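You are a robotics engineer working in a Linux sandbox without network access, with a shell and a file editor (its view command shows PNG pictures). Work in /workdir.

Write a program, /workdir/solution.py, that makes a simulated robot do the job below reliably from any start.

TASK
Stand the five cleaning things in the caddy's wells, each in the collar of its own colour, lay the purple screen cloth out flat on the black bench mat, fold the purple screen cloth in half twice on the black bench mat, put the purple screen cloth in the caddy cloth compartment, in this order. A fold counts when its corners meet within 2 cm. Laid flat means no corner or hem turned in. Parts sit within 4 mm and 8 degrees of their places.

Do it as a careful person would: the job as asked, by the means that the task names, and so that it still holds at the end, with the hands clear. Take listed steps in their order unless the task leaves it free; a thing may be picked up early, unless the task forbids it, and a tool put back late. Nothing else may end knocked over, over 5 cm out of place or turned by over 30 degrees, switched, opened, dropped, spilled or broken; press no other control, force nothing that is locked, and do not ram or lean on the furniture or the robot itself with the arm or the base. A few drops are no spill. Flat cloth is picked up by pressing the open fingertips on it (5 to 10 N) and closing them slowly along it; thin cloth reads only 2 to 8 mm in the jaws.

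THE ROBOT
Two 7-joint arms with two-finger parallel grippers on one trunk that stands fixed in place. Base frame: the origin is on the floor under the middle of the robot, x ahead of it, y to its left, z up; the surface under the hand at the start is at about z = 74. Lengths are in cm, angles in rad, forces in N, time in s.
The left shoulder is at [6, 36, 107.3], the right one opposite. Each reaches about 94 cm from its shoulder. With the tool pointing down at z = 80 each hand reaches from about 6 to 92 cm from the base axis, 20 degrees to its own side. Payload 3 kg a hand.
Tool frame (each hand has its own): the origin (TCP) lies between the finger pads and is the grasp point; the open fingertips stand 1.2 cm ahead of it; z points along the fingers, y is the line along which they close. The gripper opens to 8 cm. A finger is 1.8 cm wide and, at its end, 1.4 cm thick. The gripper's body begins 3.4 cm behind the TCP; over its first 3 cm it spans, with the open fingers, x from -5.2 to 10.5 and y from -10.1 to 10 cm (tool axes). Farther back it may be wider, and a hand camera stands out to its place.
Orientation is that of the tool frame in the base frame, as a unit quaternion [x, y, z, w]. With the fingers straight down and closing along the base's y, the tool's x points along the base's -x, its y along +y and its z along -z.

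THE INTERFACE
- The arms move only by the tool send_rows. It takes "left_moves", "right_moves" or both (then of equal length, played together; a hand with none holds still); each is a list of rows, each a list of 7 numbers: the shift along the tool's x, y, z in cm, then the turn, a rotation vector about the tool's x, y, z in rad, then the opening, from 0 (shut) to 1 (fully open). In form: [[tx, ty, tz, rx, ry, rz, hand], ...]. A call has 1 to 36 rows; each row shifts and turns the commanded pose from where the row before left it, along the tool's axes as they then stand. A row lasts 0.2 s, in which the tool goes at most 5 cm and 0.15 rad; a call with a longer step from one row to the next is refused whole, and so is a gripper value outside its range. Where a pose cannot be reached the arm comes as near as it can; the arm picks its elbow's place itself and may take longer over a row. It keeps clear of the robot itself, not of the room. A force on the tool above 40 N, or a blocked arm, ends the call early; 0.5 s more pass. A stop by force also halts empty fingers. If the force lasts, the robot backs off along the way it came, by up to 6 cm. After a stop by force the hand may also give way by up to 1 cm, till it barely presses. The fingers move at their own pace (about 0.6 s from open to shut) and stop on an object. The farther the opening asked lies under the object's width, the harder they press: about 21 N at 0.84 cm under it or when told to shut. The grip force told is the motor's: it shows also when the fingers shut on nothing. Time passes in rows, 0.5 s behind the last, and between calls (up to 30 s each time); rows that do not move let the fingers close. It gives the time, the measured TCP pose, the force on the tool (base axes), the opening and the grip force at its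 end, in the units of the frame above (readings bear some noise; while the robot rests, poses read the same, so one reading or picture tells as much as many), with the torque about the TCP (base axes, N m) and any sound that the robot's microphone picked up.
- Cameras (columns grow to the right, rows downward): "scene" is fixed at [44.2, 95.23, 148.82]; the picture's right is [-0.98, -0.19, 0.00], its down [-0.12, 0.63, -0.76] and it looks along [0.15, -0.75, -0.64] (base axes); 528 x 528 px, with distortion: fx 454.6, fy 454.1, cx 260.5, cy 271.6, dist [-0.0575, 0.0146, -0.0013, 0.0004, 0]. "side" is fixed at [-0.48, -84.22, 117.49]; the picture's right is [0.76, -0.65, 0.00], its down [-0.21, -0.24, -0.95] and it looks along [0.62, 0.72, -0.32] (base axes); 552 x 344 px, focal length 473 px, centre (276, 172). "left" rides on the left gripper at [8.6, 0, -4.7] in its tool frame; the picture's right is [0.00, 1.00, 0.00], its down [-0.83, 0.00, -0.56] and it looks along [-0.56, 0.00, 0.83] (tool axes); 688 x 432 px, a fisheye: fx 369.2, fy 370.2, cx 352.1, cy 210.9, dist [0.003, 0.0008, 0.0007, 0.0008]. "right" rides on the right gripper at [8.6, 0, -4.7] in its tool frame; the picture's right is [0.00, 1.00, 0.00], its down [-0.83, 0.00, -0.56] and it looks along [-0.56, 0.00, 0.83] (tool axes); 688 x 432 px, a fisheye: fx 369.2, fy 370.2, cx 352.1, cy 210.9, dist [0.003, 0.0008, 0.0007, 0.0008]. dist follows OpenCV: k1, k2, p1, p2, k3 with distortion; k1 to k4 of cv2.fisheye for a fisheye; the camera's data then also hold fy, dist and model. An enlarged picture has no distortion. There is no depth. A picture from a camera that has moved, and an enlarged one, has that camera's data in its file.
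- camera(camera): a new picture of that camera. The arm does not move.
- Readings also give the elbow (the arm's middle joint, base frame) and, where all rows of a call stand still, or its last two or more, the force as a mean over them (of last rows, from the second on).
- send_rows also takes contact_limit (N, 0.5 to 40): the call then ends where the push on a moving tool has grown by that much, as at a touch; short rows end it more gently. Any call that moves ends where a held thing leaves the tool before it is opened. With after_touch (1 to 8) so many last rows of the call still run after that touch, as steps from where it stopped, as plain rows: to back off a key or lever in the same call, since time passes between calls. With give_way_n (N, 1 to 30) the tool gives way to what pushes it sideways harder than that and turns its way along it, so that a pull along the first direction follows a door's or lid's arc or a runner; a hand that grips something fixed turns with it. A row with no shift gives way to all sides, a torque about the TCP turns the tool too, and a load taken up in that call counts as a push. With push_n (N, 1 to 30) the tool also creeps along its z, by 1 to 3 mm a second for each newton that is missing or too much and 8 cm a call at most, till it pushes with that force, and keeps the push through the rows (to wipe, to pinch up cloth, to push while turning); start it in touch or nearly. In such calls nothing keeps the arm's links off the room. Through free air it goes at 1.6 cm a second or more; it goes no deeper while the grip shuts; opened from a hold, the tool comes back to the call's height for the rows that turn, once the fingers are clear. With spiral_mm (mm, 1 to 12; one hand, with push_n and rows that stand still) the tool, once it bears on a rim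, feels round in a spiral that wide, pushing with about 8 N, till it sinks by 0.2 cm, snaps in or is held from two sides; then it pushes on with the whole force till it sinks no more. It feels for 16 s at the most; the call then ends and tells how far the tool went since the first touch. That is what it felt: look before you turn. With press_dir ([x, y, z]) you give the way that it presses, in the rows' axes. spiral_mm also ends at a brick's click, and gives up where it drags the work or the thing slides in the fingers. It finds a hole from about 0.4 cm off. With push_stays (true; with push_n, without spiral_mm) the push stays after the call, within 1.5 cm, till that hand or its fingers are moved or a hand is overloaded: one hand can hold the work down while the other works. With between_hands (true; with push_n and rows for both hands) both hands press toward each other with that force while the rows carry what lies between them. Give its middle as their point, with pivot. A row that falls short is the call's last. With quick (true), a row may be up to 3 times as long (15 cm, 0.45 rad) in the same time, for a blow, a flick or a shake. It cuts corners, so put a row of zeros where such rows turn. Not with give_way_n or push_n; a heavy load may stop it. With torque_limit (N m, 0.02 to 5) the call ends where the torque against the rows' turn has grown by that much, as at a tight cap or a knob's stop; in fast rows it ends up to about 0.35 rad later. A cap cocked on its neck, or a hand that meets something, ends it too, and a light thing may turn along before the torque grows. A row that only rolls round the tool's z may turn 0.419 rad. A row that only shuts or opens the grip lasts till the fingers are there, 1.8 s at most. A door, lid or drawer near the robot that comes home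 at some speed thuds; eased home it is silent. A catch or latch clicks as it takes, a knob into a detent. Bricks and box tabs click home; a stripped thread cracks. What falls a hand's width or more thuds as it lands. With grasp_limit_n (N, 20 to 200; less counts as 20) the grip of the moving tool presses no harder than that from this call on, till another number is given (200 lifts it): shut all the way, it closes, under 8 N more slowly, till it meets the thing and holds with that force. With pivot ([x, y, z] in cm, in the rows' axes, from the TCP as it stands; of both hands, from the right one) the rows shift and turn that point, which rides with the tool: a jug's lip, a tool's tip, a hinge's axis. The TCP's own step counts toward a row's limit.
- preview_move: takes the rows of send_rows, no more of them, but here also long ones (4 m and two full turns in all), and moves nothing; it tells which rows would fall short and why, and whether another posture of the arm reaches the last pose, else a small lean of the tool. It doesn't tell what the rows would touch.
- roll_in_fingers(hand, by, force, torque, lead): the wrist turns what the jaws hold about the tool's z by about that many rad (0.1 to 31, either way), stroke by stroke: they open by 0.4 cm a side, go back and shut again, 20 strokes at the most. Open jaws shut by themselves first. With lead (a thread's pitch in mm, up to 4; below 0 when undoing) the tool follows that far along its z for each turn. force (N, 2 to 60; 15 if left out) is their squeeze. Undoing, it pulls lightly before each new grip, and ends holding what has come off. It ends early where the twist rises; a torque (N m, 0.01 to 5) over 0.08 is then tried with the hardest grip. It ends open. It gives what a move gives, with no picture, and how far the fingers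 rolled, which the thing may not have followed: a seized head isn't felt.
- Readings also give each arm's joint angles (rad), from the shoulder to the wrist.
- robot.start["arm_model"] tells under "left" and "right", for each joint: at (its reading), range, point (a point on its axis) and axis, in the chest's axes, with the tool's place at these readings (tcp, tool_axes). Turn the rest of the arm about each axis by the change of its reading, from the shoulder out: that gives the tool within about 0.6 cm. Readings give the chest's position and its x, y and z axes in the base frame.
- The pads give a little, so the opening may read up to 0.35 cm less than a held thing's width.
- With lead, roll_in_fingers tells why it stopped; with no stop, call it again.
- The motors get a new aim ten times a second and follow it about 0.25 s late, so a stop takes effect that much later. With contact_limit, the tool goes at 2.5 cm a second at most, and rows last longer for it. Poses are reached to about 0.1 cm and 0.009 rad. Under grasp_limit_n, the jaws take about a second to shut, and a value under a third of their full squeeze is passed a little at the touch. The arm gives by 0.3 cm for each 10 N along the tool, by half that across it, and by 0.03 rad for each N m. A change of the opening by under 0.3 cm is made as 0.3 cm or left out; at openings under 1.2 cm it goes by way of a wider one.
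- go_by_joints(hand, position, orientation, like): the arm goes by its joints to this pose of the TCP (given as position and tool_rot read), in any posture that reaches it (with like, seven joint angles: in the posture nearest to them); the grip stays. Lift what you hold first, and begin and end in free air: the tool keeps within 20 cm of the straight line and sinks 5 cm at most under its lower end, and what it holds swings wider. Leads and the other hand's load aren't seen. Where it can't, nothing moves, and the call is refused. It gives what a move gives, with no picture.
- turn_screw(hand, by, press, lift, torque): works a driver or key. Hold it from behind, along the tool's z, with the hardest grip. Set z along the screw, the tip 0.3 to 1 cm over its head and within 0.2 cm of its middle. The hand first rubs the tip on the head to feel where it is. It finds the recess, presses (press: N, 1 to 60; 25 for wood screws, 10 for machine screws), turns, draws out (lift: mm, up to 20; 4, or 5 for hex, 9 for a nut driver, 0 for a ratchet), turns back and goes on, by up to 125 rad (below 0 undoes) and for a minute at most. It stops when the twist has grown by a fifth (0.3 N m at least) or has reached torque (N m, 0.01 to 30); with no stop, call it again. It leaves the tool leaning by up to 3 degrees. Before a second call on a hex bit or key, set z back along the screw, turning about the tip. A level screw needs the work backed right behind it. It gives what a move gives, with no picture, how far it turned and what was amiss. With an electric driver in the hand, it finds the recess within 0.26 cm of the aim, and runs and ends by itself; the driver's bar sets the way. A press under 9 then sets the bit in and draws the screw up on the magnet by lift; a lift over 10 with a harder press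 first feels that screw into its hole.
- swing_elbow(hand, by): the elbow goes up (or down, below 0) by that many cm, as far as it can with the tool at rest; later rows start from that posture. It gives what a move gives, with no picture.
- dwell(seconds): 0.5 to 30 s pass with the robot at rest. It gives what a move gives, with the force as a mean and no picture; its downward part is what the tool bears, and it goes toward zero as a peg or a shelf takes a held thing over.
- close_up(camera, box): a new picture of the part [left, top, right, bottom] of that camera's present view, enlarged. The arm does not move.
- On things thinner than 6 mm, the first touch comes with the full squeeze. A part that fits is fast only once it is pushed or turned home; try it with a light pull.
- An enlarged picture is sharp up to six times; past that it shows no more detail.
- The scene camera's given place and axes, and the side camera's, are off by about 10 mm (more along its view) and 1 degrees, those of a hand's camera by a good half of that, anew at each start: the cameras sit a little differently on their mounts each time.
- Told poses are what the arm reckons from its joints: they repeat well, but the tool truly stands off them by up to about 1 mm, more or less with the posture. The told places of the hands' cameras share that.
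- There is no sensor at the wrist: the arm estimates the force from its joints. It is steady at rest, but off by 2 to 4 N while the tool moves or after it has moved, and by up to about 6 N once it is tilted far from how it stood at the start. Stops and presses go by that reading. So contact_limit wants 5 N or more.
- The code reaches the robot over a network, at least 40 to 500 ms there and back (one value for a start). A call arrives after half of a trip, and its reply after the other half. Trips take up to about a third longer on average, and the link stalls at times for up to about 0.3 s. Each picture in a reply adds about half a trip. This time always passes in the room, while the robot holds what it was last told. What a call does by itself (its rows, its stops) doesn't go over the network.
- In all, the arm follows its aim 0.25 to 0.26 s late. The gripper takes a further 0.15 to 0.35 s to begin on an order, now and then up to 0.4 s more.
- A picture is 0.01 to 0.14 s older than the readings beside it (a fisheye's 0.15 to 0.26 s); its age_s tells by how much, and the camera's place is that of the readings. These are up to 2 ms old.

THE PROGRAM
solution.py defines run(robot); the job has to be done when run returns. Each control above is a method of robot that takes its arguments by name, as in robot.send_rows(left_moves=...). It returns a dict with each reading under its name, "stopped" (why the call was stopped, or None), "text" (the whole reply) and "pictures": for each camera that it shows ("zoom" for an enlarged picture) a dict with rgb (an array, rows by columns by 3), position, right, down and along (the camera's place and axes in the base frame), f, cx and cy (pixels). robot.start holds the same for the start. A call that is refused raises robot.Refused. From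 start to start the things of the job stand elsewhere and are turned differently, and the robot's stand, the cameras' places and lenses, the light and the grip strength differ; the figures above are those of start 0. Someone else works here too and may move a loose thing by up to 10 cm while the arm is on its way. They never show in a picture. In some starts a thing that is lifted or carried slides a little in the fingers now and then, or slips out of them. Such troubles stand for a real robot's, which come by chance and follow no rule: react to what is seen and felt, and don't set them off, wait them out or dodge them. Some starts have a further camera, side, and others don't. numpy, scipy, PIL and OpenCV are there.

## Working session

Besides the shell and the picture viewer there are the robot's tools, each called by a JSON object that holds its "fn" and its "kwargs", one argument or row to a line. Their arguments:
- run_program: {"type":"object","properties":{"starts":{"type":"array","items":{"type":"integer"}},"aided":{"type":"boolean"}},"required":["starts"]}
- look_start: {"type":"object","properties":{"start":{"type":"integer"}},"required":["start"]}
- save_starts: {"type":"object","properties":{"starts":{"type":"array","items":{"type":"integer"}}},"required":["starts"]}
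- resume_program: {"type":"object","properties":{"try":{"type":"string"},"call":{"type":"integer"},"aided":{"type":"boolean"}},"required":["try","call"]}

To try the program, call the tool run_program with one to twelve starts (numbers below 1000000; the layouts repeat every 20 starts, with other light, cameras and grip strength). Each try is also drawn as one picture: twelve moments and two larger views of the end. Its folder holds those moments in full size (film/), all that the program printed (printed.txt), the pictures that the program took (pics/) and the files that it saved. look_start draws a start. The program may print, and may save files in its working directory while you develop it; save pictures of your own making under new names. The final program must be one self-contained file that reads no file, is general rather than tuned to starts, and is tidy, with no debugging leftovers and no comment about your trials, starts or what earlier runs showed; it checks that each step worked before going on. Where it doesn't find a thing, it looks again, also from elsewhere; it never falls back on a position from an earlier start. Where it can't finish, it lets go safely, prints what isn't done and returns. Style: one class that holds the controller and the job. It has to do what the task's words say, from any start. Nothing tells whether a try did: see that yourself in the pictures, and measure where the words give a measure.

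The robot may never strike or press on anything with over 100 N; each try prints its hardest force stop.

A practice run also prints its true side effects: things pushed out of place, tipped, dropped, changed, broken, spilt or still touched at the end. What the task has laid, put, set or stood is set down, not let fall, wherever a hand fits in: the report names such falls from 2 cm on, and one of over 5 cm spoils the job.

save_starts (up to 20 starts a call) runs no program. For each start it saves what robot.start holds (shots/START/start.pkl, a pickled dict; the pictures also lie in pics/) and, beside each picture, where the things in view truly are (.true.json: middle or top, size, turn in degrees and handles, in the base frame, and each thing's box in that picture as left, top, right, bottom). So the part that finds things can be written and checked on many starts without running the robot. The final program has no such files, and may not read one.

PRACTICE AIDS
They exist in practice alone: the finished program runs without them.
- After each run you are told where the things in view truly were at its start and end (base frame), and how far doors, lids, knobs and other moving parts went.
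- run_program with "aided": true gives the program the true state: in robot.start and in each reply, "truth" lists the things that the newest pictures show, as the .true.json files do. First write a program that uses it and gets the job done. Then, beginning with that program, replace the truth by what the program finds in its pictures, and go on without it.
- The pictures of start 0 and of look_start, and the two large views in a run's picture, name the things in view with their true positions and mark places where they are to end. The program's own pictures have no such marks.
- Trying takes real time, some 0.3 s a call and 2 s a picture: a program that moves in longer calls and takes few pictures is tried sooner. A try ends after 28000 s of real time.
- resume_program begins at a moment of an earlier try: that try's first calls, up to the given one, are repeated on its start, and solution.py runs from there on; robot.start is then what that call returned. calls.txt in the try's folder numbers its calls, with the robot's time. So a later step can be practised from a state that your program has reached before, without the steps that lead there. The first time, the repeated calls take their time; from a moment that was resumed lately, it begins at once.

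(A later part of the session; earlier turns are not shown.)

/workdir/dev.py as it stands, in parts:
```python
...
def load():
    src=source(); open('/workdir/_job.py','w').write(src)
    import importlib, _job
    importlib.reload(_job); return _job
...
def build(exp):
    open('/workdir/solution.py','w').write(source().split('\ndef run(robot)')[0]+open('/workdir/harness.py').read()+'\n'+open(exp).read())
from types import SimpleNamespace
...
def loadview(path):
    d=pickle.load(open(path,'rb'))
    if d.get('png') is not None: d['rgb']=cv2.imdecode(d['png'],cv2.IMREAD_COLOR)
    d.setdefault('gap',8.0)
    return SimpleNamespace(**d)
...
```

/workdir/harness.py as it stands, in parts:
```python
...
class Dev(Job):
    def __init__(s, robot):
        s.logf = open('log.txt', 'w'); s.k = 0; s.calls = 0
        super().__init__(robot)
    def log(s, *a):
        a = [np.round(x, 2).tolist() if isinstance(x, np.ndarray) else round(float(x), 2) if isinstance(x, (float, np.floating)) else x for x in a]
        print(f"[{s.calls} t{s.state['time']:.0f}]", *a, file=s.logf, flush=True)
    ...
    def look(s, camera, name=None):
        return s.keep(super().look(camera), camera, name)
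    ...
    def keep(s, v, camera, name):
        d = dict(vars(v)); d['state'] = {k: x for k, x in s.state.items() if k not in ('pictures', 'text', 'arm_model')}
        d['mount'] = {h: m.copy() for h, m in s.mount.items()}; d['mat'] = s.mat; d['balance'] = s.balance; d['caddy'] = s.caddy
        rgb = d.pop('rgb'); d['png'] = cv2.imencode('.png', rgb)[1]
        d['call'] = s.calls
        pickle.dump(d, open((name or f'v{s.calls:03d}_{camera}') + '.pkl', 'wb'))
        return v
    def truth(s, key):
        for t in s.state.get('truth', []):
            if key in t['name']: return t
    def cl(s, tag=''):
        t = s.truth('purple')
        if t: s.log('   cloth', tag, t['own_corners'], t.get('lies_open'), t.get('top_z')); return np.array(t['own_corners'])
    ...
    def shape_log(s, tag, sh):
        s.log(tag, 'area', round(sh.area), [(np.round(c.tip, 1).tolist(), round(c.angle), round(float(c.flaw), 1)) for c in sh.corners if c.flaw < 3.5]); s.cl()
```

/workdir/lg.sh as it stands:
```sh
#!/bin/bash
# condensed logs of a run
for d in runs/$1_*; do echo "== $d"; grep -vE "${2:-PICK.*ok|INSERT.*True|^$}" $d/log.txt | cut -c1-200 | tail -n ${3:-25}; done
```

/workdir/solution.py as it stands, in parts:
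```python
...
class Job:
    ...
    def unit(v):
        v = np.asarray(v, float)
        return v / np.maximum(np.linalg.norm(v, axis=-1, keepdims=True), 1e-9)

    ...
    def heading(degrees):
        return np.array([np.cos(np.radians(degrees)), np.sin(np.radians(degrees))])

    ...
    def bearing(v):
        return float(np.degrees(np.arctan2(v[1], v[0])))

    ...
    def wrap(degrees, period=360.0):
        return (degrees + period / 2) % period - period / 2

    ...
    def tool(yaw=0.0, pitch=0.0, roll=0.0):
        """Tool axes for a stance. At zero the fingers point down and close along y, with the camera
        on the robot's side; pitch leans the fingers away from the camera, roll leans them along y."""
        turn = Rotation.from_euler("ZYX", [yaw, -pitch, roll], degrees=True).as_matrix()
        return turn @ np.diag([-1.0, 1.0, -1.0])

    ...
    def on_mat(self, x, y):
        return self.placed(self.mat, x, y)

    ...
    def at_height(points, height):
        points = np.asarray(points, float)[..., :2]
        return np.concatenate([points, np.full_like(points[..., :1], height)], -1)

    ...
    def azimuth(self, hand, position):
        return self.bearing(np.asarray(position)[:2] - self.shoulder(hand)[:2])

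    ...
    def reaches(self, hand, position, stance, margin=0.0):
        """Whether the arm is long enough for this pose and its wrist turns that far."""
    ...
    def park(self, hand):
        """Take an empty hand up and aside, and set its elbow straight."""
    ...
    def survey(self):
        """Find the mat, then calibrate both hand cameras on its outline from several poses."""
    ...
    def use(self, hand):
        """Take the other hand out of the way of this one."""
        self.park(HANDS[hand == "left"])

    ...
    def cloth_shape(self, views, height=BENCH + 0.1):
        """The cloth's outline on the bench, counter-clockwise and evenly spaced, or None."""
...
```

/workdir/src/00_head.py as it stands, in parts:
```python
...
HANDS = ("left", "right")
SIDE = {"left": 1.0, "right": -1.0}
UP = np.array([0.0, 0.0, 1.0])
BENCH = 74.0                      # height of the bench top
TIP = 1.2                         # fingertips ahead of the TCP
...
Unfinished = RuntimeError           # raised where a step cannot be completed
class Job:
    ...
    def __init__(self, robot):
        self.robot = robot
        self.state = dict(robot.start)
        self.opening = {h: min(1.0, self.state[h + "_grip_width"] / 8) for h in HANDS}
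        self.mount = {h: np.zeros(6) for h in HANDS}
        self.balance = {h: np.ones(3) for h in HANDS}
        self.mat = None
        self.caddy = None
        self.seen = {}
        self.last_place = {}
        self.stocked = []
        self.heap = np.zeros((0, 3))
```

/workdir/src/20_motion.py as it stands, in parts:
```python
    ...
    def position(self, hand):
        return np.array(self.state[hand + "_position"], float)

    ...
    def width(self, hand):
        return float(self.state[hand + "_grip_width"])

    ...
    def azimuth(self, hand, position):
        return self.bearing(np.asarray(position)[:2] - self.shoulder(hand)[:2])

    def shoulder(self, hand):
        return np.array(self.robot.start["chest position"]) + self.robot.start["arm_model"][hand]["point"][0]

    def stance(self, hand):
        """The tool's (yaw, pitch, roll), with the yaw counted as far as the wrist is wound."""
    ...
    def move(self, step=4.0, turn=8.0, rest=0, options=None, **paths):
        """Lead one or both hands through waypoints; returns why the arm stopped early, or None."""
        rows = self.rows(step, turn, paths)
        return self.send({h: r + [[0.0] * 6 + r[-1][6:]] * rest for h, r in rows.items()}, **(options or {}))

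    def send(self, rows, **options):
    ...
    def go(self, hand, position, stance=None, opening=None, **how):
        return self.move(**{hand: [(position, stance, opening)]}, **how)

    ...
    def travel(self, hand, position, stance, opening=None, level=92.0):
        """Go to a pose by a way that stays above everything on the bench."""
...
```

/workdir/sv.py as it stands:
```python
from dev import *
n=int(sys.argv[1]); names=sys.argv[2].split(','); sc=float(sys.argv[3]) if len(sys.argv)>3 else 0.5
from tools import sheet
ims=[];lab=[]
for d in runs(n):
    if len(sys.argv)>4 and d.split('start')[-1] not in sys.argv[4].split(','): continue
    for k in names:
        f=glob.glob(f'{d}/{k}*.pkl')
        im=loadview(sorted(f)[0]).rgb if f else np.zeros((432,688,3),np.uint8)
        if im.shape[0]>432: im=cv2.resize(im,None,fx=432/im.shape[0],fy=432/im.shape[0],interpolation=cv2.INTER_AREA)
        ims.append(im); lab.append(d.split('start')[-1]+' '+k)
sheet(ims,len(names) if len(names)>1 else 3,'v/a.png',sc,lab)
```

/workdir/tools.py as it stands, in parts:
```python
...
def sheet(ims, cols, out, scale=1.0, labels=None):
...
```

{"fn": "run_program", "kwargs": {
  "starts": [1,2,7,16],
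  "aided": true
}}

```text
start 1: the program ran to its end; ended at 104 s after 48 calls; force stops 0; side effects: sc spray is still touched; picture: runs/013_start1/film.png
truly, at the start (base frame, cm): blue screen spray middle [52.9, -37.1, 79.5], turned 47.0 degrees; red screen brush middle [52.3, 38.4, 78.5], turned -95.0 degrees; green polish jar middle [54.9, 53.0, 76.9], turned -134.0 degrees; yellow swab tube middle [50.2, -42.6, 78.0], turned 51.0 degrees; orange dust blower middle [78.0, -52.9, 79.2], turned 18.0 degrees; purple screen cloth middle [65.9, -50.5, 76.0], its own corners [[61.2, -40.0, 76.0], [65.8, -48.4, 74.1], [73.6, -52.0, 74.1], [67.4, -43.0, 74.5]], 21% lying open; black bench mat top [71.5, -4.0, 74.0], turned -90.0 degrees; caddy cloth compartment top [67.6, 38.5, 74.5], turned 90.0 degrees; screen care caddy middle [70.2, 38.5, 75.5], turned -90.0 degrees
truly, at the end (base frame, cm): blue screen spray middle [52.6, -37.2, 79.5], turned 48.0 degrees; red screen brush middle [52.3, 38.4, 78.5], turned -95.0 degrees; green polish jar middle [54.9, 53.0, 76.9], turned -134.0 degrees; yellow swab tube middle [50.2, -42.6, 78.0], turned 51.0 degrees; orange dust blower middle [78.0, -52.9, 79.2], turned 18.0 degrees; purple screen cloth middle [64.7, 19.1, 75.5], its own corners [[73.7, 19.7, 74.8], [77.4, 11.6, 74.1], [73.4, 24.0, 75.9], [61.9, 21.0, 75.5]], 24% lying open; black bench mat top [71.5, -4.0, 74.0], turned -90.0 degrees; caddy cloth compartment top [67.6, 38.5, 74.5], turned 90.0 degrees; short light strip middle [68.9, -23.4, 45.6], turned -180.0 degrees; backlight pan middle [68.5, -4.0, 45.3], turned -90.0 degrees

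start 2: the program ran to its end; ended at 156 s after 68 calls; force stops 0; side effects: none; picture: runs/013_start2/film.png
truly, at the start (base frame, cm): blue screen spray middle [50.7, -37.6, 79.5], turned -101.0 degrees; red screen brush middle [47.1, 37.7, 78.5], turned -71.0 degrees; green polish jar middle [51.1, 57.5, 76.9], turned -166.0 degrees; yellow swab tube middle [52.6, -44.4, 78.0], turned 46.0 degrees; orange dust blower middle [86.7, -31.6, 79.2], turned -87.0 degrees; purple screen cloth middle [60.8, -35.6, 76.1], its own corners [[55.7, -24.7, 75.7], [60.4, -33.3, 74.1], [66.3, -41.8, 74.1], [66.5, -28.1, 74.2]], 23% lying open; black bench mat top [66.4, 1.0, 74.0], turned -90.0 degrees; caddy cloth compartment top [62.6, 43.5, 74.5], turned 90.0 degrees; screen care caddy middle [65.2, 43.5, 75.5], turned -90.0 degrees
truly, at the end (base frame, cm): blue screen spray middle [50.7, -37.6, 79.5], turned -101.0 degrees; red screen brush middle [47.1, 37.7, 78.5], turned -71.0 degrees; green polish jar middle [51.1, 57.5, 76.9], turned -166.0 degrees; yellow swab tube middle [52.6, -44.4, 78.0], turned 46.0 degrees; orange dust blower middle [86.7, -31.6, 79.2], turned -87.0 degrees; purple screen cloth middle [59.5, -13.0, 74.8], its own corners [[55.0, -17.0, 74.5], [78.9, -15.6, 74.1], [57.7, -15.7, 74.1], [40.7, -6.8, 73.7]], 56% lying open; black bench mat top [66.4, 1.0, 74.0], turned -90.0 degrees; caddy cloth compartment top [62.6, 43.5, 74.5], turned 90.0 degrees

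start 7: the program ran to its end; ended at 164 s after 63 calls; force stops 0; side effects: none; picture: runs/013_start7/film.png
truly, at the start (base frame, cm): blue screen spray middle [49.1, -35.5, 79.5], turned 11.0 degrees; red screen brush middle [47.2, 45.0, 78.5], turned -73.0 degrees; green polish jar middle [45.9, 50.3, 76.9], turned 178.0 degrees; yellow swab tube middle [73.3, -47.1, 78.0], turned -119.0 degrees; orange dust blower middle [85.0, -34.5, 79.2], turned -141.0 degrees; purple screen cloth middle [60.2, -44.7, 76.0], its own corners [[55.2, -34.9, 76.9], [61.2, -42.7, 74.1], [67.1, -46.8, 74.1], [60.3, -38.4, 76.3]], 19% lying open; black bench mat top [66.4, 1.0, 74.0], turned -90.0 degrees; caddy cloth compartment top [62.6, 43.5, 74.5], turned 90.0 degrees; screen care caddy middle [65.2, 43.5, 75.5], turned -90.0 degrees
truly, at the end (base frame, cm): blue screen spray middle [49.1, -35.5, 79.5], turned 11.0 degrees; red screen brush middle [47.2, 45.0, 78.5], turned -73.0 degrees; green polish jar middle [45.9, 50.3, 76.9], turned 178.0 degrees; yellow swab tube middle [73.3, -47.1, 78.0], turned -119.0 degrees; orange dust blower middle [85.0, -34.5, 79.2], turned -141.0 degrees; purple screen cloth middle [58.9, -10.1, 75.0], its own corners [[50.5, -22.7, 74.2], [77.5, -11.3, 74.1], [59.4, -7.4, 74.1], [49.8, -3.6, 74.1]], 45% lying open; black bench mat top [66.4, 1.0, 74.0], turned -90.0 degrees; caddy cloth compartment top [62.6, 43.5, 74.5], turned 90.0 degrees; screen care caddy middle [65.2, 43.5, 75.5], turned -90.0 degrees; grey replacement remote middle [53.7, 65.5, 74.9], turned 2.0 degrees

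start 16: the program ran to its end; ended at 164 s after 68 calls; force stops 0; side effects: none; picture: runs/013_start16/film.png
truly, at the start (base frame, cm): blue screen spray middle [49.0, -44.2, 79.5], turned 11.0 degrees; red screen brush middle [47.2, 42.1, 78.5], turned -93.0 degrees; green polish jar middle [47.5, 56.6, 76.9], turned 54.0 degrees; yellow swab tube middle [50.1, -31.9, 78.0], turned 110.0 degrees; orange dust blower middle [83.3, -42.2, 79.2], turned 60.0 degrees; purple screen cloth middle [61.5, -43.7, 75.9], its own corners [[55.4, -34.0, 76.0], [62.1, -41.3, 74.1], [70.2, -45.8, 74.1], [59.0, -36.4, 78.3]], 22% lying open; black bench mat top [66.4, 1.0, 74.0], turned -90.0 degrees; caddy cloth compartment top [62.6, 43.5, 74.5], turned 90.0 degrees; screen care caddy middle [65.2, 43.5, 75.5], turned -90.0 degrees
truly, at the end (base frame, cm): blue screen spray middle [49.0, -44.2, 79.5], turned 11.0 degrees; red screen brush middle [47.2, 42.1, 78.5], turned -93.0 degrees; green polish jar middle [47.5, 56.6, 76.9], turned 54.0 degrees; yellow swab tube middle [50.1, -31.9, 78.0], turned 110.0 degrees; orange dust blower middle [83.3, -42.2, 79.2], turned 60.0 degrees; purple screen cloth middle [59.3, -11.7, 75.4], its own corners [[59.1, -17.2, 74.1], [77.7, -14.0, 74.1], [57.1, -14.0, 74.1], [45.2, -3.9, 74.1]], 41% lying open; black bench mat top [66.4, 1.0, 74.0], turned -90.0 degrees; caddy cloth compartment top [62.6, 43.5, 74.5], turned 90.0 degrees
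```

```bash
cd /workdir && ./lg.sh 013 'pinch.*True|END'; python3 sv.py 13 a4,a6,a7,a8 0.55
```

```text
== runs/013_start1
[15 t13] [71.42, -3.98, 0.1]
[32 t58] pinch right [61.06, -17.4] [-15.27, 0.0, 0.0] False 0.0
[36 t72] length 43.77
[43 t94] diag 46.89
[48 t104] tri area 254 [([53.4, 19.7], 120, 2.8), ([74.7, 9.1], 97, 1.6), ([77.8, 13.7], 115, 3.0), ([74.1, 25.4], 103, 1.4), ([57.9, 27.1], 132, 3.1), ([53.2, 24.5], 116, 2.6)]
[48 t104]    cloth  [[73.7, 19.7, 74.8], [77.4, 11.6, 74.1], [73.4, 24.0, 75.9], [61.9, 21.0, 75.5]] 0.24 79.2
[48 t104] Traceback (most recent call last):
  File "solution.py", line 1060, in run
    sh = spread(j)
  File "solution.py", line 1026, in spread
    c = max([c for c in sh.corners if np.linalg.norm(c.tip - A) < 33], key=lambda c: c.tip[0] - 2 * c.flaw)
ValueError: max() iterable argument is empty

== runs/013_start16
TypeError: unsupported operand type(s) for *: 'NoneType' and 'float'

During handling of the above exception, another exception occurred:

Traceback (most recent call last):
  File "solution.py", line 1061, in run
    fold1(j, sh, k % 2)
    ~~~~~^^^^^^^^^^^^^^
  File "solution.py", line 1046, in fold1
    take(j, h, f.tip + ins[0] * u + ins[1] * w, j.bearing(u + w) if mode == 0 else j.bearing(u), -SIDE[h] * 70)
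    ~~~~^^^^^^^^^^^^^^^^^^^^^^^^^^^^^^^^^^^^^^^^^^^^^^^^^^^^^^^^^^^^^^^^^^^^^^^^^^^^^^^^^^^^^^^^^^^^^^^^^^^^^^^
  File "solution.py", line 986, in take
    ok = j.pinch(hand, p, st, gap); j.log('pinch', hand, p, np.array(st), ok, j.width(hand))
                                    ~~~~~^^^^^^^^^^^^^^^^^^^^^^^^^^^^^^^^^^^^^^^^^^^^^^^^^^^
  File "solution.py", line 919, in log
    a = [np.round(x, 2).tolist() if isinstance(x, np.ndarray) else round(float(x), 2) if isinstance(x, (float, np.floating)) else x for x in a]
         ~~~~~~~~^^^^^^
TypeError: unsupported operand type(s) for *: 'NoneType' and 'float'

== runs/013_start2
TypeError: unsupported operand type(s) for *: 'NoneType' and 'float'

During handling of the above exception, another exception occurred:

Traceback (most recent call last):
  File "solution.py", line 1061, in run
    fold1(j, sh, k % 2)
    ~~~~~^^^^^^^^^^^^^^
  File "solution.py", line 1046, in fold1
    take(j, h, f.tip + ins[0] * u + ins[1] * w, j.bearing(u + w) if mode == 0 else j.bearing(u), -SIDE[h] * 70)
    ~~~~^^^^^^^^^^^^^^^^^^^^^^^^^^^^^^^^^^^^^^^^^^^^^^^^^^^^^^^^^^^^^^^^^^^^^^^^^^^^^^^^^^^^^^^^^^^^^^^^^^^^^^^
  File "solution.py", line 986, in take
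    ok = j.pinch(hand, p, st, gap); j.log('pinch', hand, p, np.array(st), ok, j.width(hand))
                                    ~~~~~^^^^^^^^^^^^^^^^^^^^^^^^^^^^^^^^^^^^^^^^^^^^^^^^^^^
  File "solution.py", line 919, in log
    a = [np.round(x, 2).tolist() if isinstance(x, np.ndarray) else round(float(x), 2) if isinstance(x, (float, np.floating)) else x for x in a]
         ~~~~~~~~^^^^^^
TypeError: unsupported operand type(s) for *: 'NoneType' and 'float'

== runs/013_start7
[15 t15] [66.49, 0.93, -0.07]
[36 t83] length 34.93
[40 t93] STOP stopped in row 11 (left hand): the held thing left the tool; the commanded pose is now the measured one
[43 t106] diag 35.69
[48 t116] tri area 454 [([49.3, 17.6], 116, 1.9), ([53.2, -19.9], 55, 3.4), ([70.2, -3.6], 89, 0.8), ([67.5, 5.3], 106, 2.1), ([54.6, 21.3], 97, 1.4)]
[48 t116]    cloth  [[70.1, -3.3, 74.1], [52.0, -17.9, 76.1], [67.3, 5.2, 75.5], [54.4, 21.1, 74.1]] 0.48 77.8
[53 t134] pinch left [67.7, -3.05] [-101.69, 0.0, 0.0] False 0.0
[53 t134] apart 21.3
[55 t144] hem l [46.14, 16.19, 110.11] 0.0 [1.8, -2.8, 1.4] r [45.99, -9.12, 110.07] 0.24 [1.1, -0.1, -1.5]
[55 t144]    cloth  [[39.1, -9.9, 83.0], [46.5, -9.5, 108.1], [49.0, -1.5, 82.8], [49.7, -3.6, 74.1]] 0.13 109.8
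[62 t160] flat area 441 [([50.4, -22.8], 96, 1.2), ([77.3, -8.7], 79, 2.4), ([44.4, -0.3], 61, 2.9)]
[62 t160]    cloth  [[50.5, -22.7, 74.2], [77.5, -11.3, 74.1], [59.4, -7.4, 74.1], [49.8, -3.6, 74.1]] 0.45 77.8
[63 t164] Traceback (most recent call last):
  File "solution.py", line 1061, in run
    fold1(j, sh, k % 2)
    ~~~~~^^^^^^^^^^^^^^
  File "solution.py", line 1044, in fold1
    u = j.unit(n.tip - f.tip); w = j.unit((far[0].tip + far[1].tip) / 2 - f.tip)
                                                        ~~~^^^
IndexError: list index out of range
```

View /workdir/v/a.png

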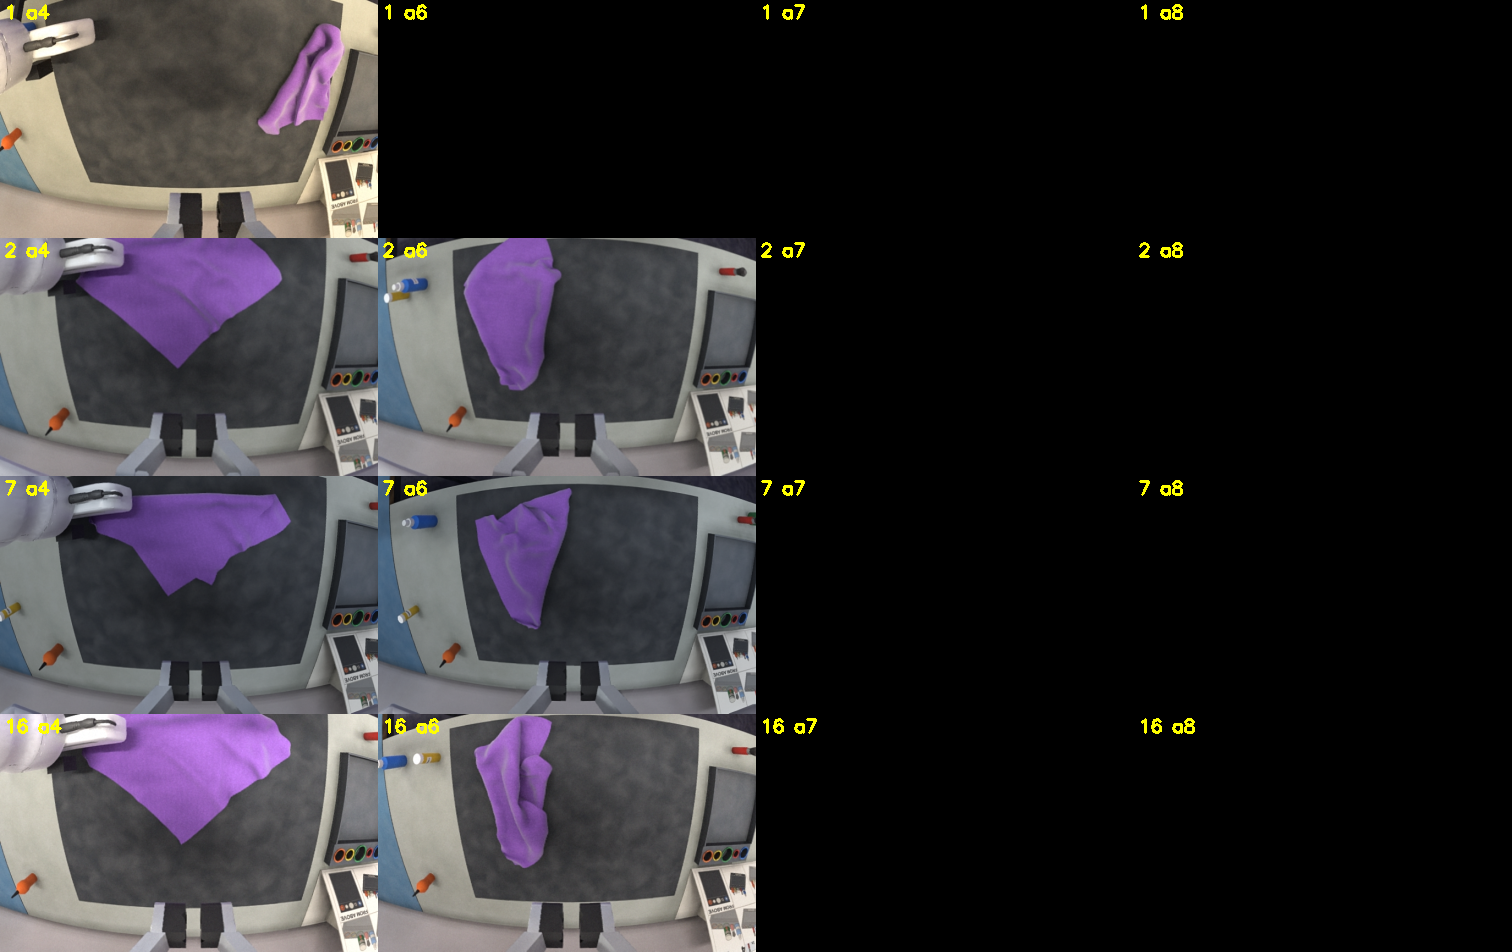

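```bash
cd /workdir && grep -E "pinch|tri|diag" runs/013_start2/log.txt runs/013_start16/log.txt | cut -c1-200 | grep -v "  "; sed -n 44,52p runs/013_start2/calls.txt
python3 - <<'E'
p='src/20_motion.py'; s=open(p).read()
s=s.replace('''    def shoulder(self, hand):
        return np.array(self.robot.start["chest position"]) + self.robot.start["arm_model"][hand]["point"][0]

''','')
s=s.replace("self.shoulder(hand)[:2]","self.shoulder[hand][:2]").replace("self.shoulder(hand)","self.shoulder[hand]")
open(p,'w').write(s)
p='src/00_head.py'; s=open(p).read()
s=s.replace("        self.opening = ","        self.shoulder = {h: np.add(self.state[\"chest position\"], self.state[\"arm_model\"][h][\"point\"][0]) for h in HANDS}\n        self.opening = ")
open(p,'w').write(s)
p='harness.py'; s=open(p).read()
s=s.replace('''        super().__init__(robot)
''','''        robot.start.setdefault('arm_model', pickle.load(open('/workdir/shots/0/start.pkl', 'rb'))['arm_model'])
        super().__init__(robot)
    def restore(s, path):
        d = pickle.load(open('/workdir/runs/' + path + '.pkl', 'rb'))
        s.mount, s.mat, s.balance, s.caddy = d['mount'], d['mat'], d['balance'], d['caddy']
        for h in HANDS:
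            if s.width(h) < 0.6: s.opening[h] = 0.0
''')
s=s.replace("if isinstance(x, np.ndarray) else","if isinstance(x, np.ndarray) and x.dtype != object else")
s+='''def tb():
    import traceback
    return ' | '.join(l.strip() for l in traceback.format_exc().split('\\n')[-8:] if '~' not in l and '^' not in l)[-420:]
'''
open(p,'w').write(s)
E
cp exp1.py exp_spread.py
cat > exp2.py <<'E'
def run(robot):
    j = Dev(robot); j.restore('013_start2/a4')
    try:
        h = 'left'; tip = np.array([71.0, -2.0])
        for k, (mode, a, b, gap, F) in enumerate([('across', 2.5, 2.5, 3.0, 7), ('along', 2.9, 2.9, 3.0, 7), ('hem', 3.1, 1.3, 3.0, 7), ('across', 2.0, 2.0, 2.0, 7),
                                                  ('hem', 2.6, 1.2, 2.0, 7), ('along', 2.4, 2.4, 2.0, 7), ('across', 2.0, 2.0, 4.0, 7), ('hem', 2.0, 1.2, 3.0, 7)]):
            j.travel(h, np.array([*(tip - [2, 0]), 90]), (0, -10), 0.1)
            v = j.look(h, f'b{k}a'); sh = j.cloth_shape([v])
            c = min(sh.corners, key=lambda c: np.linalg.norm(c.tip - tip)); tip = c.tip
            T = j.cl() if k == 0 else np.array(j.truth('purple')['own_corners']); T = T[np.argmin(np.linalg.norm(T[:, :2] - tip, axis=1))]
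            j.log('corner', tip, round(c.angle), c.flaw, 'truth', T)
            p = c.tip + a * c.edges[0] + b * c.edges[1]
            closing = {'across': j.bearing(c.inward) + 90, 'along': j.bearing(c.inward), 'hem': j.bearing(c.edges[0])}[mode]
            st = (-30 + j.wrap(closing + 90 + 30, 180), 0)
            j.go(h, j.at_height(p, 80), st, gap / 8)
            j.go(h, j.at_height(p, BENCH + TIP + 0.5), step=1.0)
            rows = [[0.0] * 6 + [o] for o in np.r_[gap, gap, np.arange(gap, 0, -0.4), 0, 0] / 8]
            j.send({h: rows}, push_n=F); z = j.position(h)
            j.go(h, j.position(h) + 2.0 * UP, opening=0.0, step=0.75, rest=1)
            j.look(h, f'b{k}b'); T = np.array(j.truth('purple')['own_corners']); T = T[np.argmin(np.linalg.norm(T[:, :2] - tip, axis=1))]
            j.log(mode, a, b, gap, 'w', j.width(h), 'at', z - j.at_height(p, 0), 'corner', T)
            j.go(h, j.at_height(p, BENCH + TIP + 0.4), step=0.75)
            j.move(**{h: [(None, None, gap / 8)]}, rest=3)
    except Exception as e:
        j.log(tb())
    j.log('END')
E
python3 dev.py exp2.py; python3 -m py_compile solution.py
```

```text
runs/013_start2/log.txt:[32 t58] pinch right [59.59, -9.9] [-18.51, 0.0, 0.0] True 0.21
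runs/013_start2/log.txt:[41 t84] pinch left [55.89, 0.33] [2.25, 0.0, -0.0] True 0.19
runs/013_start2/log.txt:[43 t93] diag 36.7
runs/013_start2/log.txt:[48 t103] tri area 580 [([73.7, -0.8], 84, 1.1), ([54.8, 19.8], 97, 2.3)]
runs/013_start2/log.txt:[53 t118] pinch left [71.07, -0.93] [-86.98, 0.0, 0.0] False 0.0
runs/013_start16/log.txt:[32 t60] pinch right [62.84, -15.91] [7.49, 0.0, 0.0] True 0.22
runs/013_start16/log.txt:[41 t89] pinch left [57.9, -1.16] [10.11, 0.0, -0.0] True 0.21
runs/013_start16/log.txt:[43 t98] diag 33.64
runs/013_start16/log.txt:[48 t108] tri area 558 [([53.0, -19.6], 59, 3.2), ([72.7, -0.2], 90, 0.6), ([52.7, 20.9], 116, 3.4)]
runs/013_start16/log.txt:[53 t126] pinch left [70.14, 0.05] [-95.84, 0.0, 0.0] False 0.0
44 97.2 s send_rows
45 99.3 s send_rows
46 100.9 s send_rows
47 102.8 s send_rows
48 102.9 s camera
49 106.3 s send_rows
50 107.7 s send_rows
51 109.9 s send_rows
52 116.9 s send_rows
```

{"fn": "resume_program", "kwargs": {
  "try": "013_start2",
  "call": 48,
  "aided": true
}}

```text
start 2: the program ran to its end; ended at 242 s after 72 calls; force stops 0; side effects: sc cloth is still touched; picture: runs/014_start2/film.png
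truly, at the start (base frame, cm): blue screen spray middle [50.7, -37.6, 79.5], turned -101.0 degrees; red screen brush middle [47.1, 37.7, 78.5], turned -71.0 degrees; green polish jar middle [51.1, 57.5, 76.9], turned -166.0 degrees; yellow swab tube middle [52.6, -44.4, 78.0], turned 46.0 degrees; orange dust blower middle [86.7, -31.6, 79.2], turned -87.0 degrees; purple screen cloth middle [60.8, -35.6, 76.1], its own corners [[55.7, -24.7, 75.7], [60.4, -33.3, 74.1], [66.3, -41.8, 74.1], [66.5, -28.1, 74.2]], 23% lying open; black bench mat top [66.4, 1.0, 74.0], turned -90.0 degrees; caddy cloth compartment top [62.6, 43.5, 74.5], turned 90.0 degrees; screen care caddy middle [65.2, 43.5, 75.5], turned -90.0 degrees
truly, at the end (base frame, cm): blue screen spray middle [50.7, -37.6, 79.5], turned -101.0 degrees; red screen brush middle [47.1, 37.7, 78.5], turned -71.0 degrees; green polish jar middle [51.1, 57.5, 76.9], turned -166.0 degrees; yellow swab tube middle [52.6, -44.4, 78.0], turned 46.0 degrees; orange dust blower middle [86.7, -31.6, 79.2], turned -87.0 degrees; purple screen cloth middle [56.1, -2.1, 74.7], its own corners [[57.4, 0.8, 75.2], [51.7, -19.3, 75.7], [74.7, -2.7, 74.0], [57.8, 18.4, 74.1]], 67% lying open; black bench mat top [66.4, 1.0, 74.0], turned -90.0 degrees; caddy cloth compartment top [62.6, 43.5, 74.5], turned 90.0 degrees
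```

```bash
cd /workdir && ls runs | tail -2; ./lg.sh 014 'END' 40
```

```text
013_start7
014_start2
== runs/014_start2
[2 t105]    cloth  [[57.2, 0.4, 75.3], [51.7, -19.3, 75.7], [73.1, -0.8, 74.6], [54.6, 19.3, 74.1]] 0.66 79.2
[2 t105] corner [73.72, -0.74] 84 0.82 truth [73.1, -0.8, 74.6]
[7 t114] across 2.5 2.5 3.0 w 0.19 at [0.12, -0.02, 75.4] corner [73.1, -1.0, 76.8]
[11 t119] corner [73.45, -1.25] 79 0.96 truth [73.4, -1.2, 75.1]
[16 t134] along 2.9 2.9 3.0 w 0.0 at [0.07, -0.03, 75.39] corner [73.2, -1.7, 74.6]
[20 t141] corner [73.44, -1.63] 102 1.26 truth [73.4, -1.7, 74.5]
[25 t149] hem 3.1 1.3 3.0 w 0.19 at [0.08, -0.09, 75.4] corner [72.2, -0.5, 74.4]
[29 t155] corner [73.86, -1.42] 90 0.91 truth [73.6, -1.7, 74.5]
[34 t162] across 2.0 2.0 2.0 w 0.0 at [0.1, -0.07, 75.4] corner [74.2, -2.0, 74.7]
[38 t168] corner [74.64, -1.81] 76 1.59 truth [74.3, -2.0, 74.7]
[43 t180] hem 2.6 1.2 2.0 w 0.02 at [0.01, -0.03, 75.39] corner [74.4, -2.0, 74.6]
[47 t190] corner [74.83, -1.98] 79 1.2 truth [74.5, -2.1, 74.6]
[52 t204] along 2.4 2.4 2.0 w 0.1 at [0.13, -0.01, 75.38] corner [73.8, -2.0, 74.5]
[56 t211] corner [74.1, -2.18] 107 1.42 truth [74.0, -2.1, 74.3]
[61 t221] across 2.0 2.0 4.0 w 0.19 at [0.12, -0.01, 75.38] corner [74.3, -2.1, 76.7]
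[65 t226] corner [74.61, -2.5] 81 0.8 truth [74.5, -2.6, 75.0]
[70 t240] hem 2.0 1.2 3.0 w 0.19 at [0.21, 0.02, 75.48] corner [74.3, -1.2, 75.4]
```

```bash
cd /workdir && cat > t1.py <<'E'
from dev import *
from tools import *
ims=[];lab=[]
for k in range(8):
    for s in 'b':
        ims.append(loadview(f'runs/014_start2/b{k}{s}.pkl').rgb[60:,130:560]); lab.append(f'{k}{s}')
for k in (0,1,2,7): ims.append(loadview(f'runs/014_start2/b{k}a.pkl').rgb[:372,130:560]); lab.append(f'{k}a')
sheet(ims,4,'v/a.png',0.8,lab)
E
python3 t1.py
```

```text
(no output)
```

View /workdir/v/a.png

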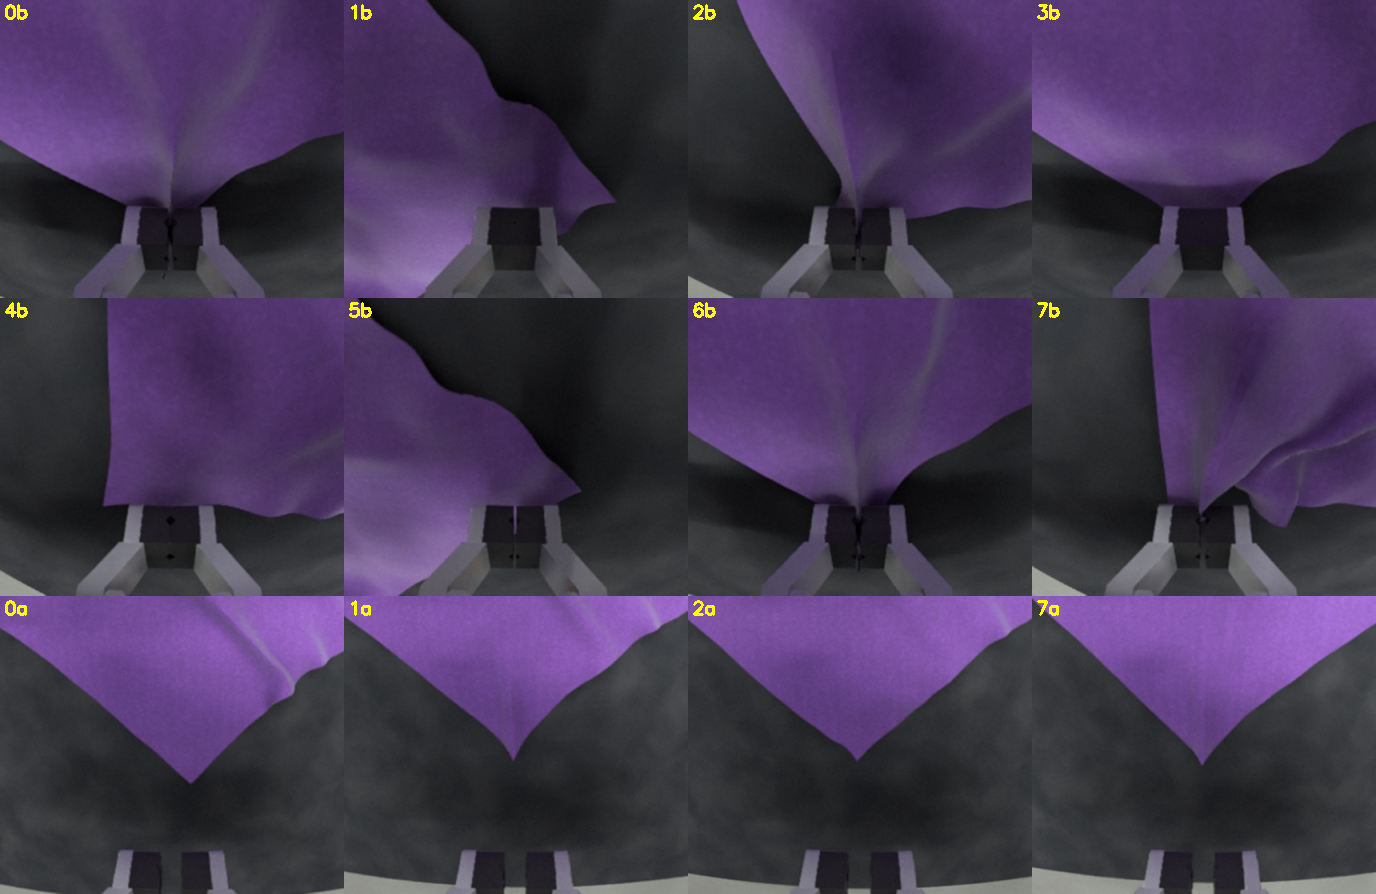

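```bash
cd /workdir
cat > src/70_cloth.py <<'E'

    # ------------------------------------------------------------------ handling the cloth

    def workplace(self):
        """Where the cloth's middle is to lie: on the mat, and within reach of both hands."""
        return np.array([min(self.mat[0] - 3.0, 66.3), np.clip(0.0, self.mat[1] - 8, self.mat[1] - 1)])

    def pose_at(self, hand, position, yaw):
        """A position with the stance at this yaw that leans least and still reaches it."""
        away = self.heading(self.azimuth(hand, position) - yaw)
        stances = [(yaw, lean * away[0], lean * away[1]) for lean in (0, 4, 8, 12, 16, 20)]
        return np.array(position, float), next((s for s in stances if self.reaches(hand, position, s, 0.7)), stances[0])

    def overlook(self, hand, point, height=40.0):
        """A picture of the bench around a point, taken from nearly straight above it."""
        for pitch in (-25, -15, -5, 5, 15):
            sight = self.heading(pitch + 27)
            eye = self.at_height(point, BENCH) + height * np.array([-sight[1], 0, sight[0]])
            position = eye - self.tool(0, pitch) @ [8.6, 0, -4.7]
            if self.reaches(hand, position, (0, pitch), 1.0):
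                break
        self.travel(hand, position, (0, pitch), 0.2)
        return self.look(hand)

    def has_cloth(self, *hands):
        return all(0.07 < self.width(hand) < 1.5 and self.opening[hand] == 0 for hand in hands)

    def pinch(self, hand, point, yaw, gap=4.0):
        """Press the open fingertips on the cloth and close them; returns whether they hold some."""
        position, stance = self.pose_at(hand, self.at_height(point, BENCH + TIP + 0.6), yaw)
        self.go(hand, position + 3 * UP, stance, gap / 8, step=2.0)
        self.go(hand, position, step=0.8, options={"contact_limit": 8})
        closing = np.r_[gap, gap, np.arange(gap, 1.3, -0.4), 0.9, 0.45, 0, 0]
        self.send({hand: [[0.0] * 6 + [width / 8] for width in closing]}, push_n=7)
        self.go(hand, self.position(hand) + 1.2 * UP, opening=0.0, step=0.6, rest=1)
        if self.has_cloth(hand):
            return True
        self.release(hand)
        return False

    def release(self, *hands):
        """Open the fingers where they are and lift them off."""
        self.move(rest=3, **{hand: [(None, None, 0.5)] for hand in hands})
        self.move(step=2.0, **{hand: [(self.at_height(self.position(hand), max(89.0, self.position(hand)[2])),)] for hand in hands})

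    def take(self, hand, corner, hem, along=1.3, across=3.2, gap=4.0):
        """Pinch the cloth at a corner, along one of its two hems and across it; returns whether that worked."""
        for attempt in range(3):
            yaw = self.azimuth(hand, corner.tip) - SIDE[hand] * 45
            yaw += self.wrap(self.bearing(corner.edges[hem]) - yaw)
            if not -185 < SIDE[hand] * (yaw - self.azimuth(hand, corner.tip)) < 95:
                yaw -= 180 * np.sign(yaw)
            self.travel(hand, *self.pose_at(hand, self.at_height(corner.tip, 89.0), yaw), 0.2)
            shape = self.cloth_shape([self.look(hand)])
            close = [c for c in (shape.corners if shape else []) if np.linalg.norm(c.tip - corner.tip) < 2.5]
            if not close:
                return False
            corner = min(close, key=lambda c: c.flaw)
            skew = self.wrap(self.bearing(corner.edges[hem]) - yaw, 180)
            point = corner.tip + (along + 0.3 * attempt) * corner.edges[hem] + (across + 0.5 * attempt) * corner.edges[1 - hem]
            if self.pinch(hand, point, yaw + skew, gap + 0.8 * attempt):
                return True
        return False

    def lead(self, hand, points, yaw, step=2.5):
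        """Lead the cloth in one hand through points; returns whether it is still held."""
        return not self.move(step=step, rest=1, **{hand: [self.pose_at(hand, p, yaw) for p in points]}) and self.has_cloth(hand)

    def lead_both(self, points, apart, yaws, step=2.5):
        """Lead the middle between both hands through points; returns whether both still hold the cloth."""
        paths = {hand: [self.pose_at(hand, np.add(p, [0, SIDE[hand] * apart / 2, 0]), yaw) for p in points]
                 for hand, yaw in zip(HANDS, yaws)}
        return not self.move(step=step, rest=1, **paths) and self.has_cloth(*HANDS)

    def apart(self):
        return float(np.linalg.norm(self.position("left") - self.position("right")))

    def stretch(self, most):
        """Draw the hands apart until the cloth between them is taut; returns how far apart to keep them."""
        self.go("left", self.position("left") + [0, max(most - self.apart(), 0.1), 0], step=0.25, options={"contact_limit": 5})
        return self.apart() - 0.6

    def trailing(self, shape, direction):
        """The well formed corner that lies farthest in a direction, or None."""
        extreme = np.max(shape.points @ direction) if shape else 0.0
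        corners = [c for c in (shape.corners if shape else []) if c.tip @ direction > extreme - 6 and c.angle < 125]
        return max(corners, key=lambda c: c.tip @ direction - 2 * c.flaw, default=None)

    def find_cloth(self):
        """Look at the cloth from above, wherever it is."""
        places = [self.cloth_place, self.workplace(), self.on_mat(-3, -41), self.on_mat(-3, 25)]
        for place in places:
            for _ in range(3):
                hand = "left" if place[1] > self.workplace()[1] + 6 else "right"
                self.use(hand)
                shape = self.cloth_shape([self.overlook(hand, place, 45.0)])
                if not shape:
                    break
                place = self.cloth_place = shape.middle
                if shape.sure.mean() > 0.97:
                    return shape
            if shape:
                return shape
        raise Unfinished("the cloth was not found")

    def toss(self, shape):
        """Take the cloth up and trail it out on the mat, so that a corner lies free at its right end."""
        x, y = self.workplace()
        hand = "left" if shape.middle[1] > y + 12 else "right"
        self.use(hand)
        corner = min(shape.corners, key=lambda c: c.flaw, default=None)
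        if not (corner and corner.flaw < 1.6 and shape.area > 300 and self.take(hand, corner, 0)):
            self.travel(hand, *self.pose_at(hand, self.at_height(shape.middle, 90.0), 0), 0.75)
            self.go(hand, self.at_height(shape.middle, BENCH + 3.5), step=1.0, options={"contact_limit": 6})
            self.move(rest=3, **{hand: [(None, None, 0.0)]})
            if not self.has_cloth(hand) and not self.pinch(hand, shape.middle, 0, 5.0):
                return False
        self.cloth_place = np.array([x, y - 6])
        rise = self.at_height((self.position(hand)[:2] + shape.middle) / 2, 104.0)
        held = (self.lead(hand, [rise], self.stance(hand)[0], 3.0)
                and self.lead(hand, [self.at_height(rise, 119.0), [x - 2, y - 24, 119.0]], 0, 4.0)
                and self.lead(hand, [[x - 2, y - 24, 112.0], [x - 2, y + 6, 81.0], [x - 2, y + 12, 78.0]], 0))
        self.release(hand)
        return held

    def open_out(self):
        """From a trailed-out cloth, work up to holding two neighbouring corners; returns whether that worked."""
        x, y = self.workplace()
        self.use("right")
        corner = self.trailing(self.cloth_shape([self.overlook("right", [x, y - 12])]), np.array([0.0, -1.0]))
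        if not corner or not self.take("right", corner, 0):
            return False
        if not self.lead("right", [[x - 2, self.position("right")[1] + 12, 100.0], [x - 4, y + 6, 121.0],
                                   [x - 4, y + 6, 114.0], [x - 4, y - 26, 81.0], [x - 4, y - 33, 77.5]], 45):
            return False
        corner = self.trailing(self.cloth_shape([self.overlook("left", [x - 4, y - 2])]), np.array([0.0, 1.0]))
        if not corner or np.linalg.norm(corner.tip - self.position("right")[:2]) < 33.5:
            return False
        if not self.take("left", corner, 1, 1.5, 6.0):
            return False
        yaws = (self.stance("left")[0] + self.wrap(-45 - self.stance("left")[0], 180), 45)
        if not self.lead_both([[x + 9, y - 3, 103.0]], self.apart() - 3, yaws, 3.0):
            return False
        if not self.lead_both([[x + 9, y - 3, 97.0], [x - 8, y - 3, 80.0], [x - 11, y - 3, 78.0]], self.stretch(40.0), yaws):
            return False
        self.release("left")
        corner = self.trailing(self.cloth_shape([self.overlook("left", [x + 2, y])]), self.heading(-15))
        return (bool(corner) and 20 < np.linalg.norm(corner.tip - self.position("right")[:2]) < 31
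                and self.take("left", corner, 1))

    def lay(self, way):
        """Lay the cloth out by the hem that both hands hold, away from the robot (way 1) or toward it (-1)."""
        x, y = self.workplace()
        yaws = [self.stance(hand)[0] + self.wrap(90 - self.stance(hand)[0] + SIDE[hand] * 0 - 0, 180) for hand in HANDS]
        yaws = (-90, 90)
        if not self.lead_both([[x - way * 9, y, 98.0], [x - way * 17, y, 110.0]], min(self.apart(), 26) - 2, yaws, 3.0):
            return False
        path = [[x - way * 17, y, 104.0], [x - way * 13, y, 99.0], [x + way * 8, y, 78.0], [x + way * 11, y, 75.8]]
        return self.lead_both(path, self.stretch(28.5), yaws, 2.0)

    def let_down(self):
        """Lower whatever cloth the hands still hold onto the mat, and let go."""
        hands = [hand for hand in HANDS if self.has_cloth(hand)]
        if hands:
            if max(self.position(hand)[2] for hand in hands) > 80:
                shift = self.at_height(self.workplace(), 78.5) - np.mean([self.position(hand) for hand in hands], axis=0)
                self.move(step=2.5, **{hand: [(self.position(hand) + shift,)] for hand in hands})
            self.release(*hands)
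E
python3 - <<'E'
p='/workdir/src/00_head.py'; s=open(p).read()
s=s.replace("        self.stocked = []\n","        self.stocked = []\n        self.cloth_place = None\n")
open(p,'w').write(s)
E
cat >> harness.py <<'E'
def traced(name, after=None):
    def f(s, *a, **k):
        r = getattr(Job, name)(s, *a, **k)
        if after: after(s, r, *a)
        return r
    setattr(Dev, name, f)
traced('pinch', lambda s, r, h, p, yaw, *a: s.log('pinch', h, p, round(yaw), r, s.width(h)))
traced('take', lambda s, r, h, c, *a: r or s.log('take FAILED', h, c.tip))
traced('trailing', lambda s, r, sh, d: s.log('trailing', r and (np.round(r.tip, 1).tolist(), round(r.angle), round(float(r.flaw), 1), round(float(np.linalg.norm(r.tip - s.position('right')[:2])), 1)), 'true', r and s.truth('purple') and round(float(np.linalg.norm(np.array(s.truth('purple')['own_corners'])[:, :2] - r.tip, axis=1).min()), 1)))
traced('stretch', lambda s, r, *a: s.log('stretch', r))
traced('toss', lambda s, r, *a: s.log('TOSS', r))
traced('open_out', lambda s, r, *a: s.log('OPEN', r))
traced('lay', lambda s, r, *a: s.log('LAY', r))
E
cat > exp1.py <<'E'
def fold1(j, sh, mode):
        cs = sorted(sh.corners, key=lambda c: c.flaw)[:4]; cs.sort(key=lambda c: c.tip[0])
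        near = sorted(cs[:2], key=lambda c: -c.tip[1]); far = sorted(cs[2:], key=lambda c: -c.tip[1])
        a = {}; b = {}
        for h, f, n in zip(HANDS, far, near):
            u = j.unit(n.tip - f.tip); w = j.unit((far[0].tip + far[1].tip) / 2 - f.tip)
            hem = 1 if h == 'left' else 0
            if mode == 0: j.take(h, f, hem, 1.3, 2.2, 3.2)
            else: j.take(h, f, 1 - hem, 1.2, 2.4, 3.2)
            a[h] = j.position(h); ins = (a[h][:2] - f.tip) @ np.array([u, w]).T
            b[h] = j.at_height(n.tip - ins[0] * u + ins[1] * w, 76.2)
        paths = {h: [(a[h] + (b[h] - a[h]) * (1 - np.cos(t)) / 2 + UP * 9 * np.sin(t), (j.stance(h)[0], 0, 0)) for t in np.linspace(0.5, np.pi, 10)] for h in HANDS}
        j.move(step=2, rest=1, **paths)
        j.look('left', 'a7'); j.cl('held')
        j.release(*HANDS); j.park('right')
        v = j.overlook('left', (near[0].tip + near[1].tip) / 2 + [7, 0], 34); j.keep(v, 'left', 'a8'); sh = j.cloth_shape([v]); j.shape_log('fold1', sh)
def run(robot):
    import os
    k = int(os.getcwd().split('start')[-1])
    j = Dev(robot)
    try:
        j.survey(); j.cloth_place = j.on_mat(-3, -41)
        for n in range(3):
            ok = j.toss(j.find_cloth()) and j.open_out() and j.lay(1)
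            j.let_down()
            if ok: break
        sh = j.find_cloth(); j.look('right', 'a6'); j.shape_log('flat', sh)
        if sh.area > 820: fold1(j, sh, k % 2)
    except Exception as e:
        j.log(tb())
    j.log('END')
E
python3 dev.py exp1.py; python3 -m py_compile solution.py
```

```text
(no output)
```

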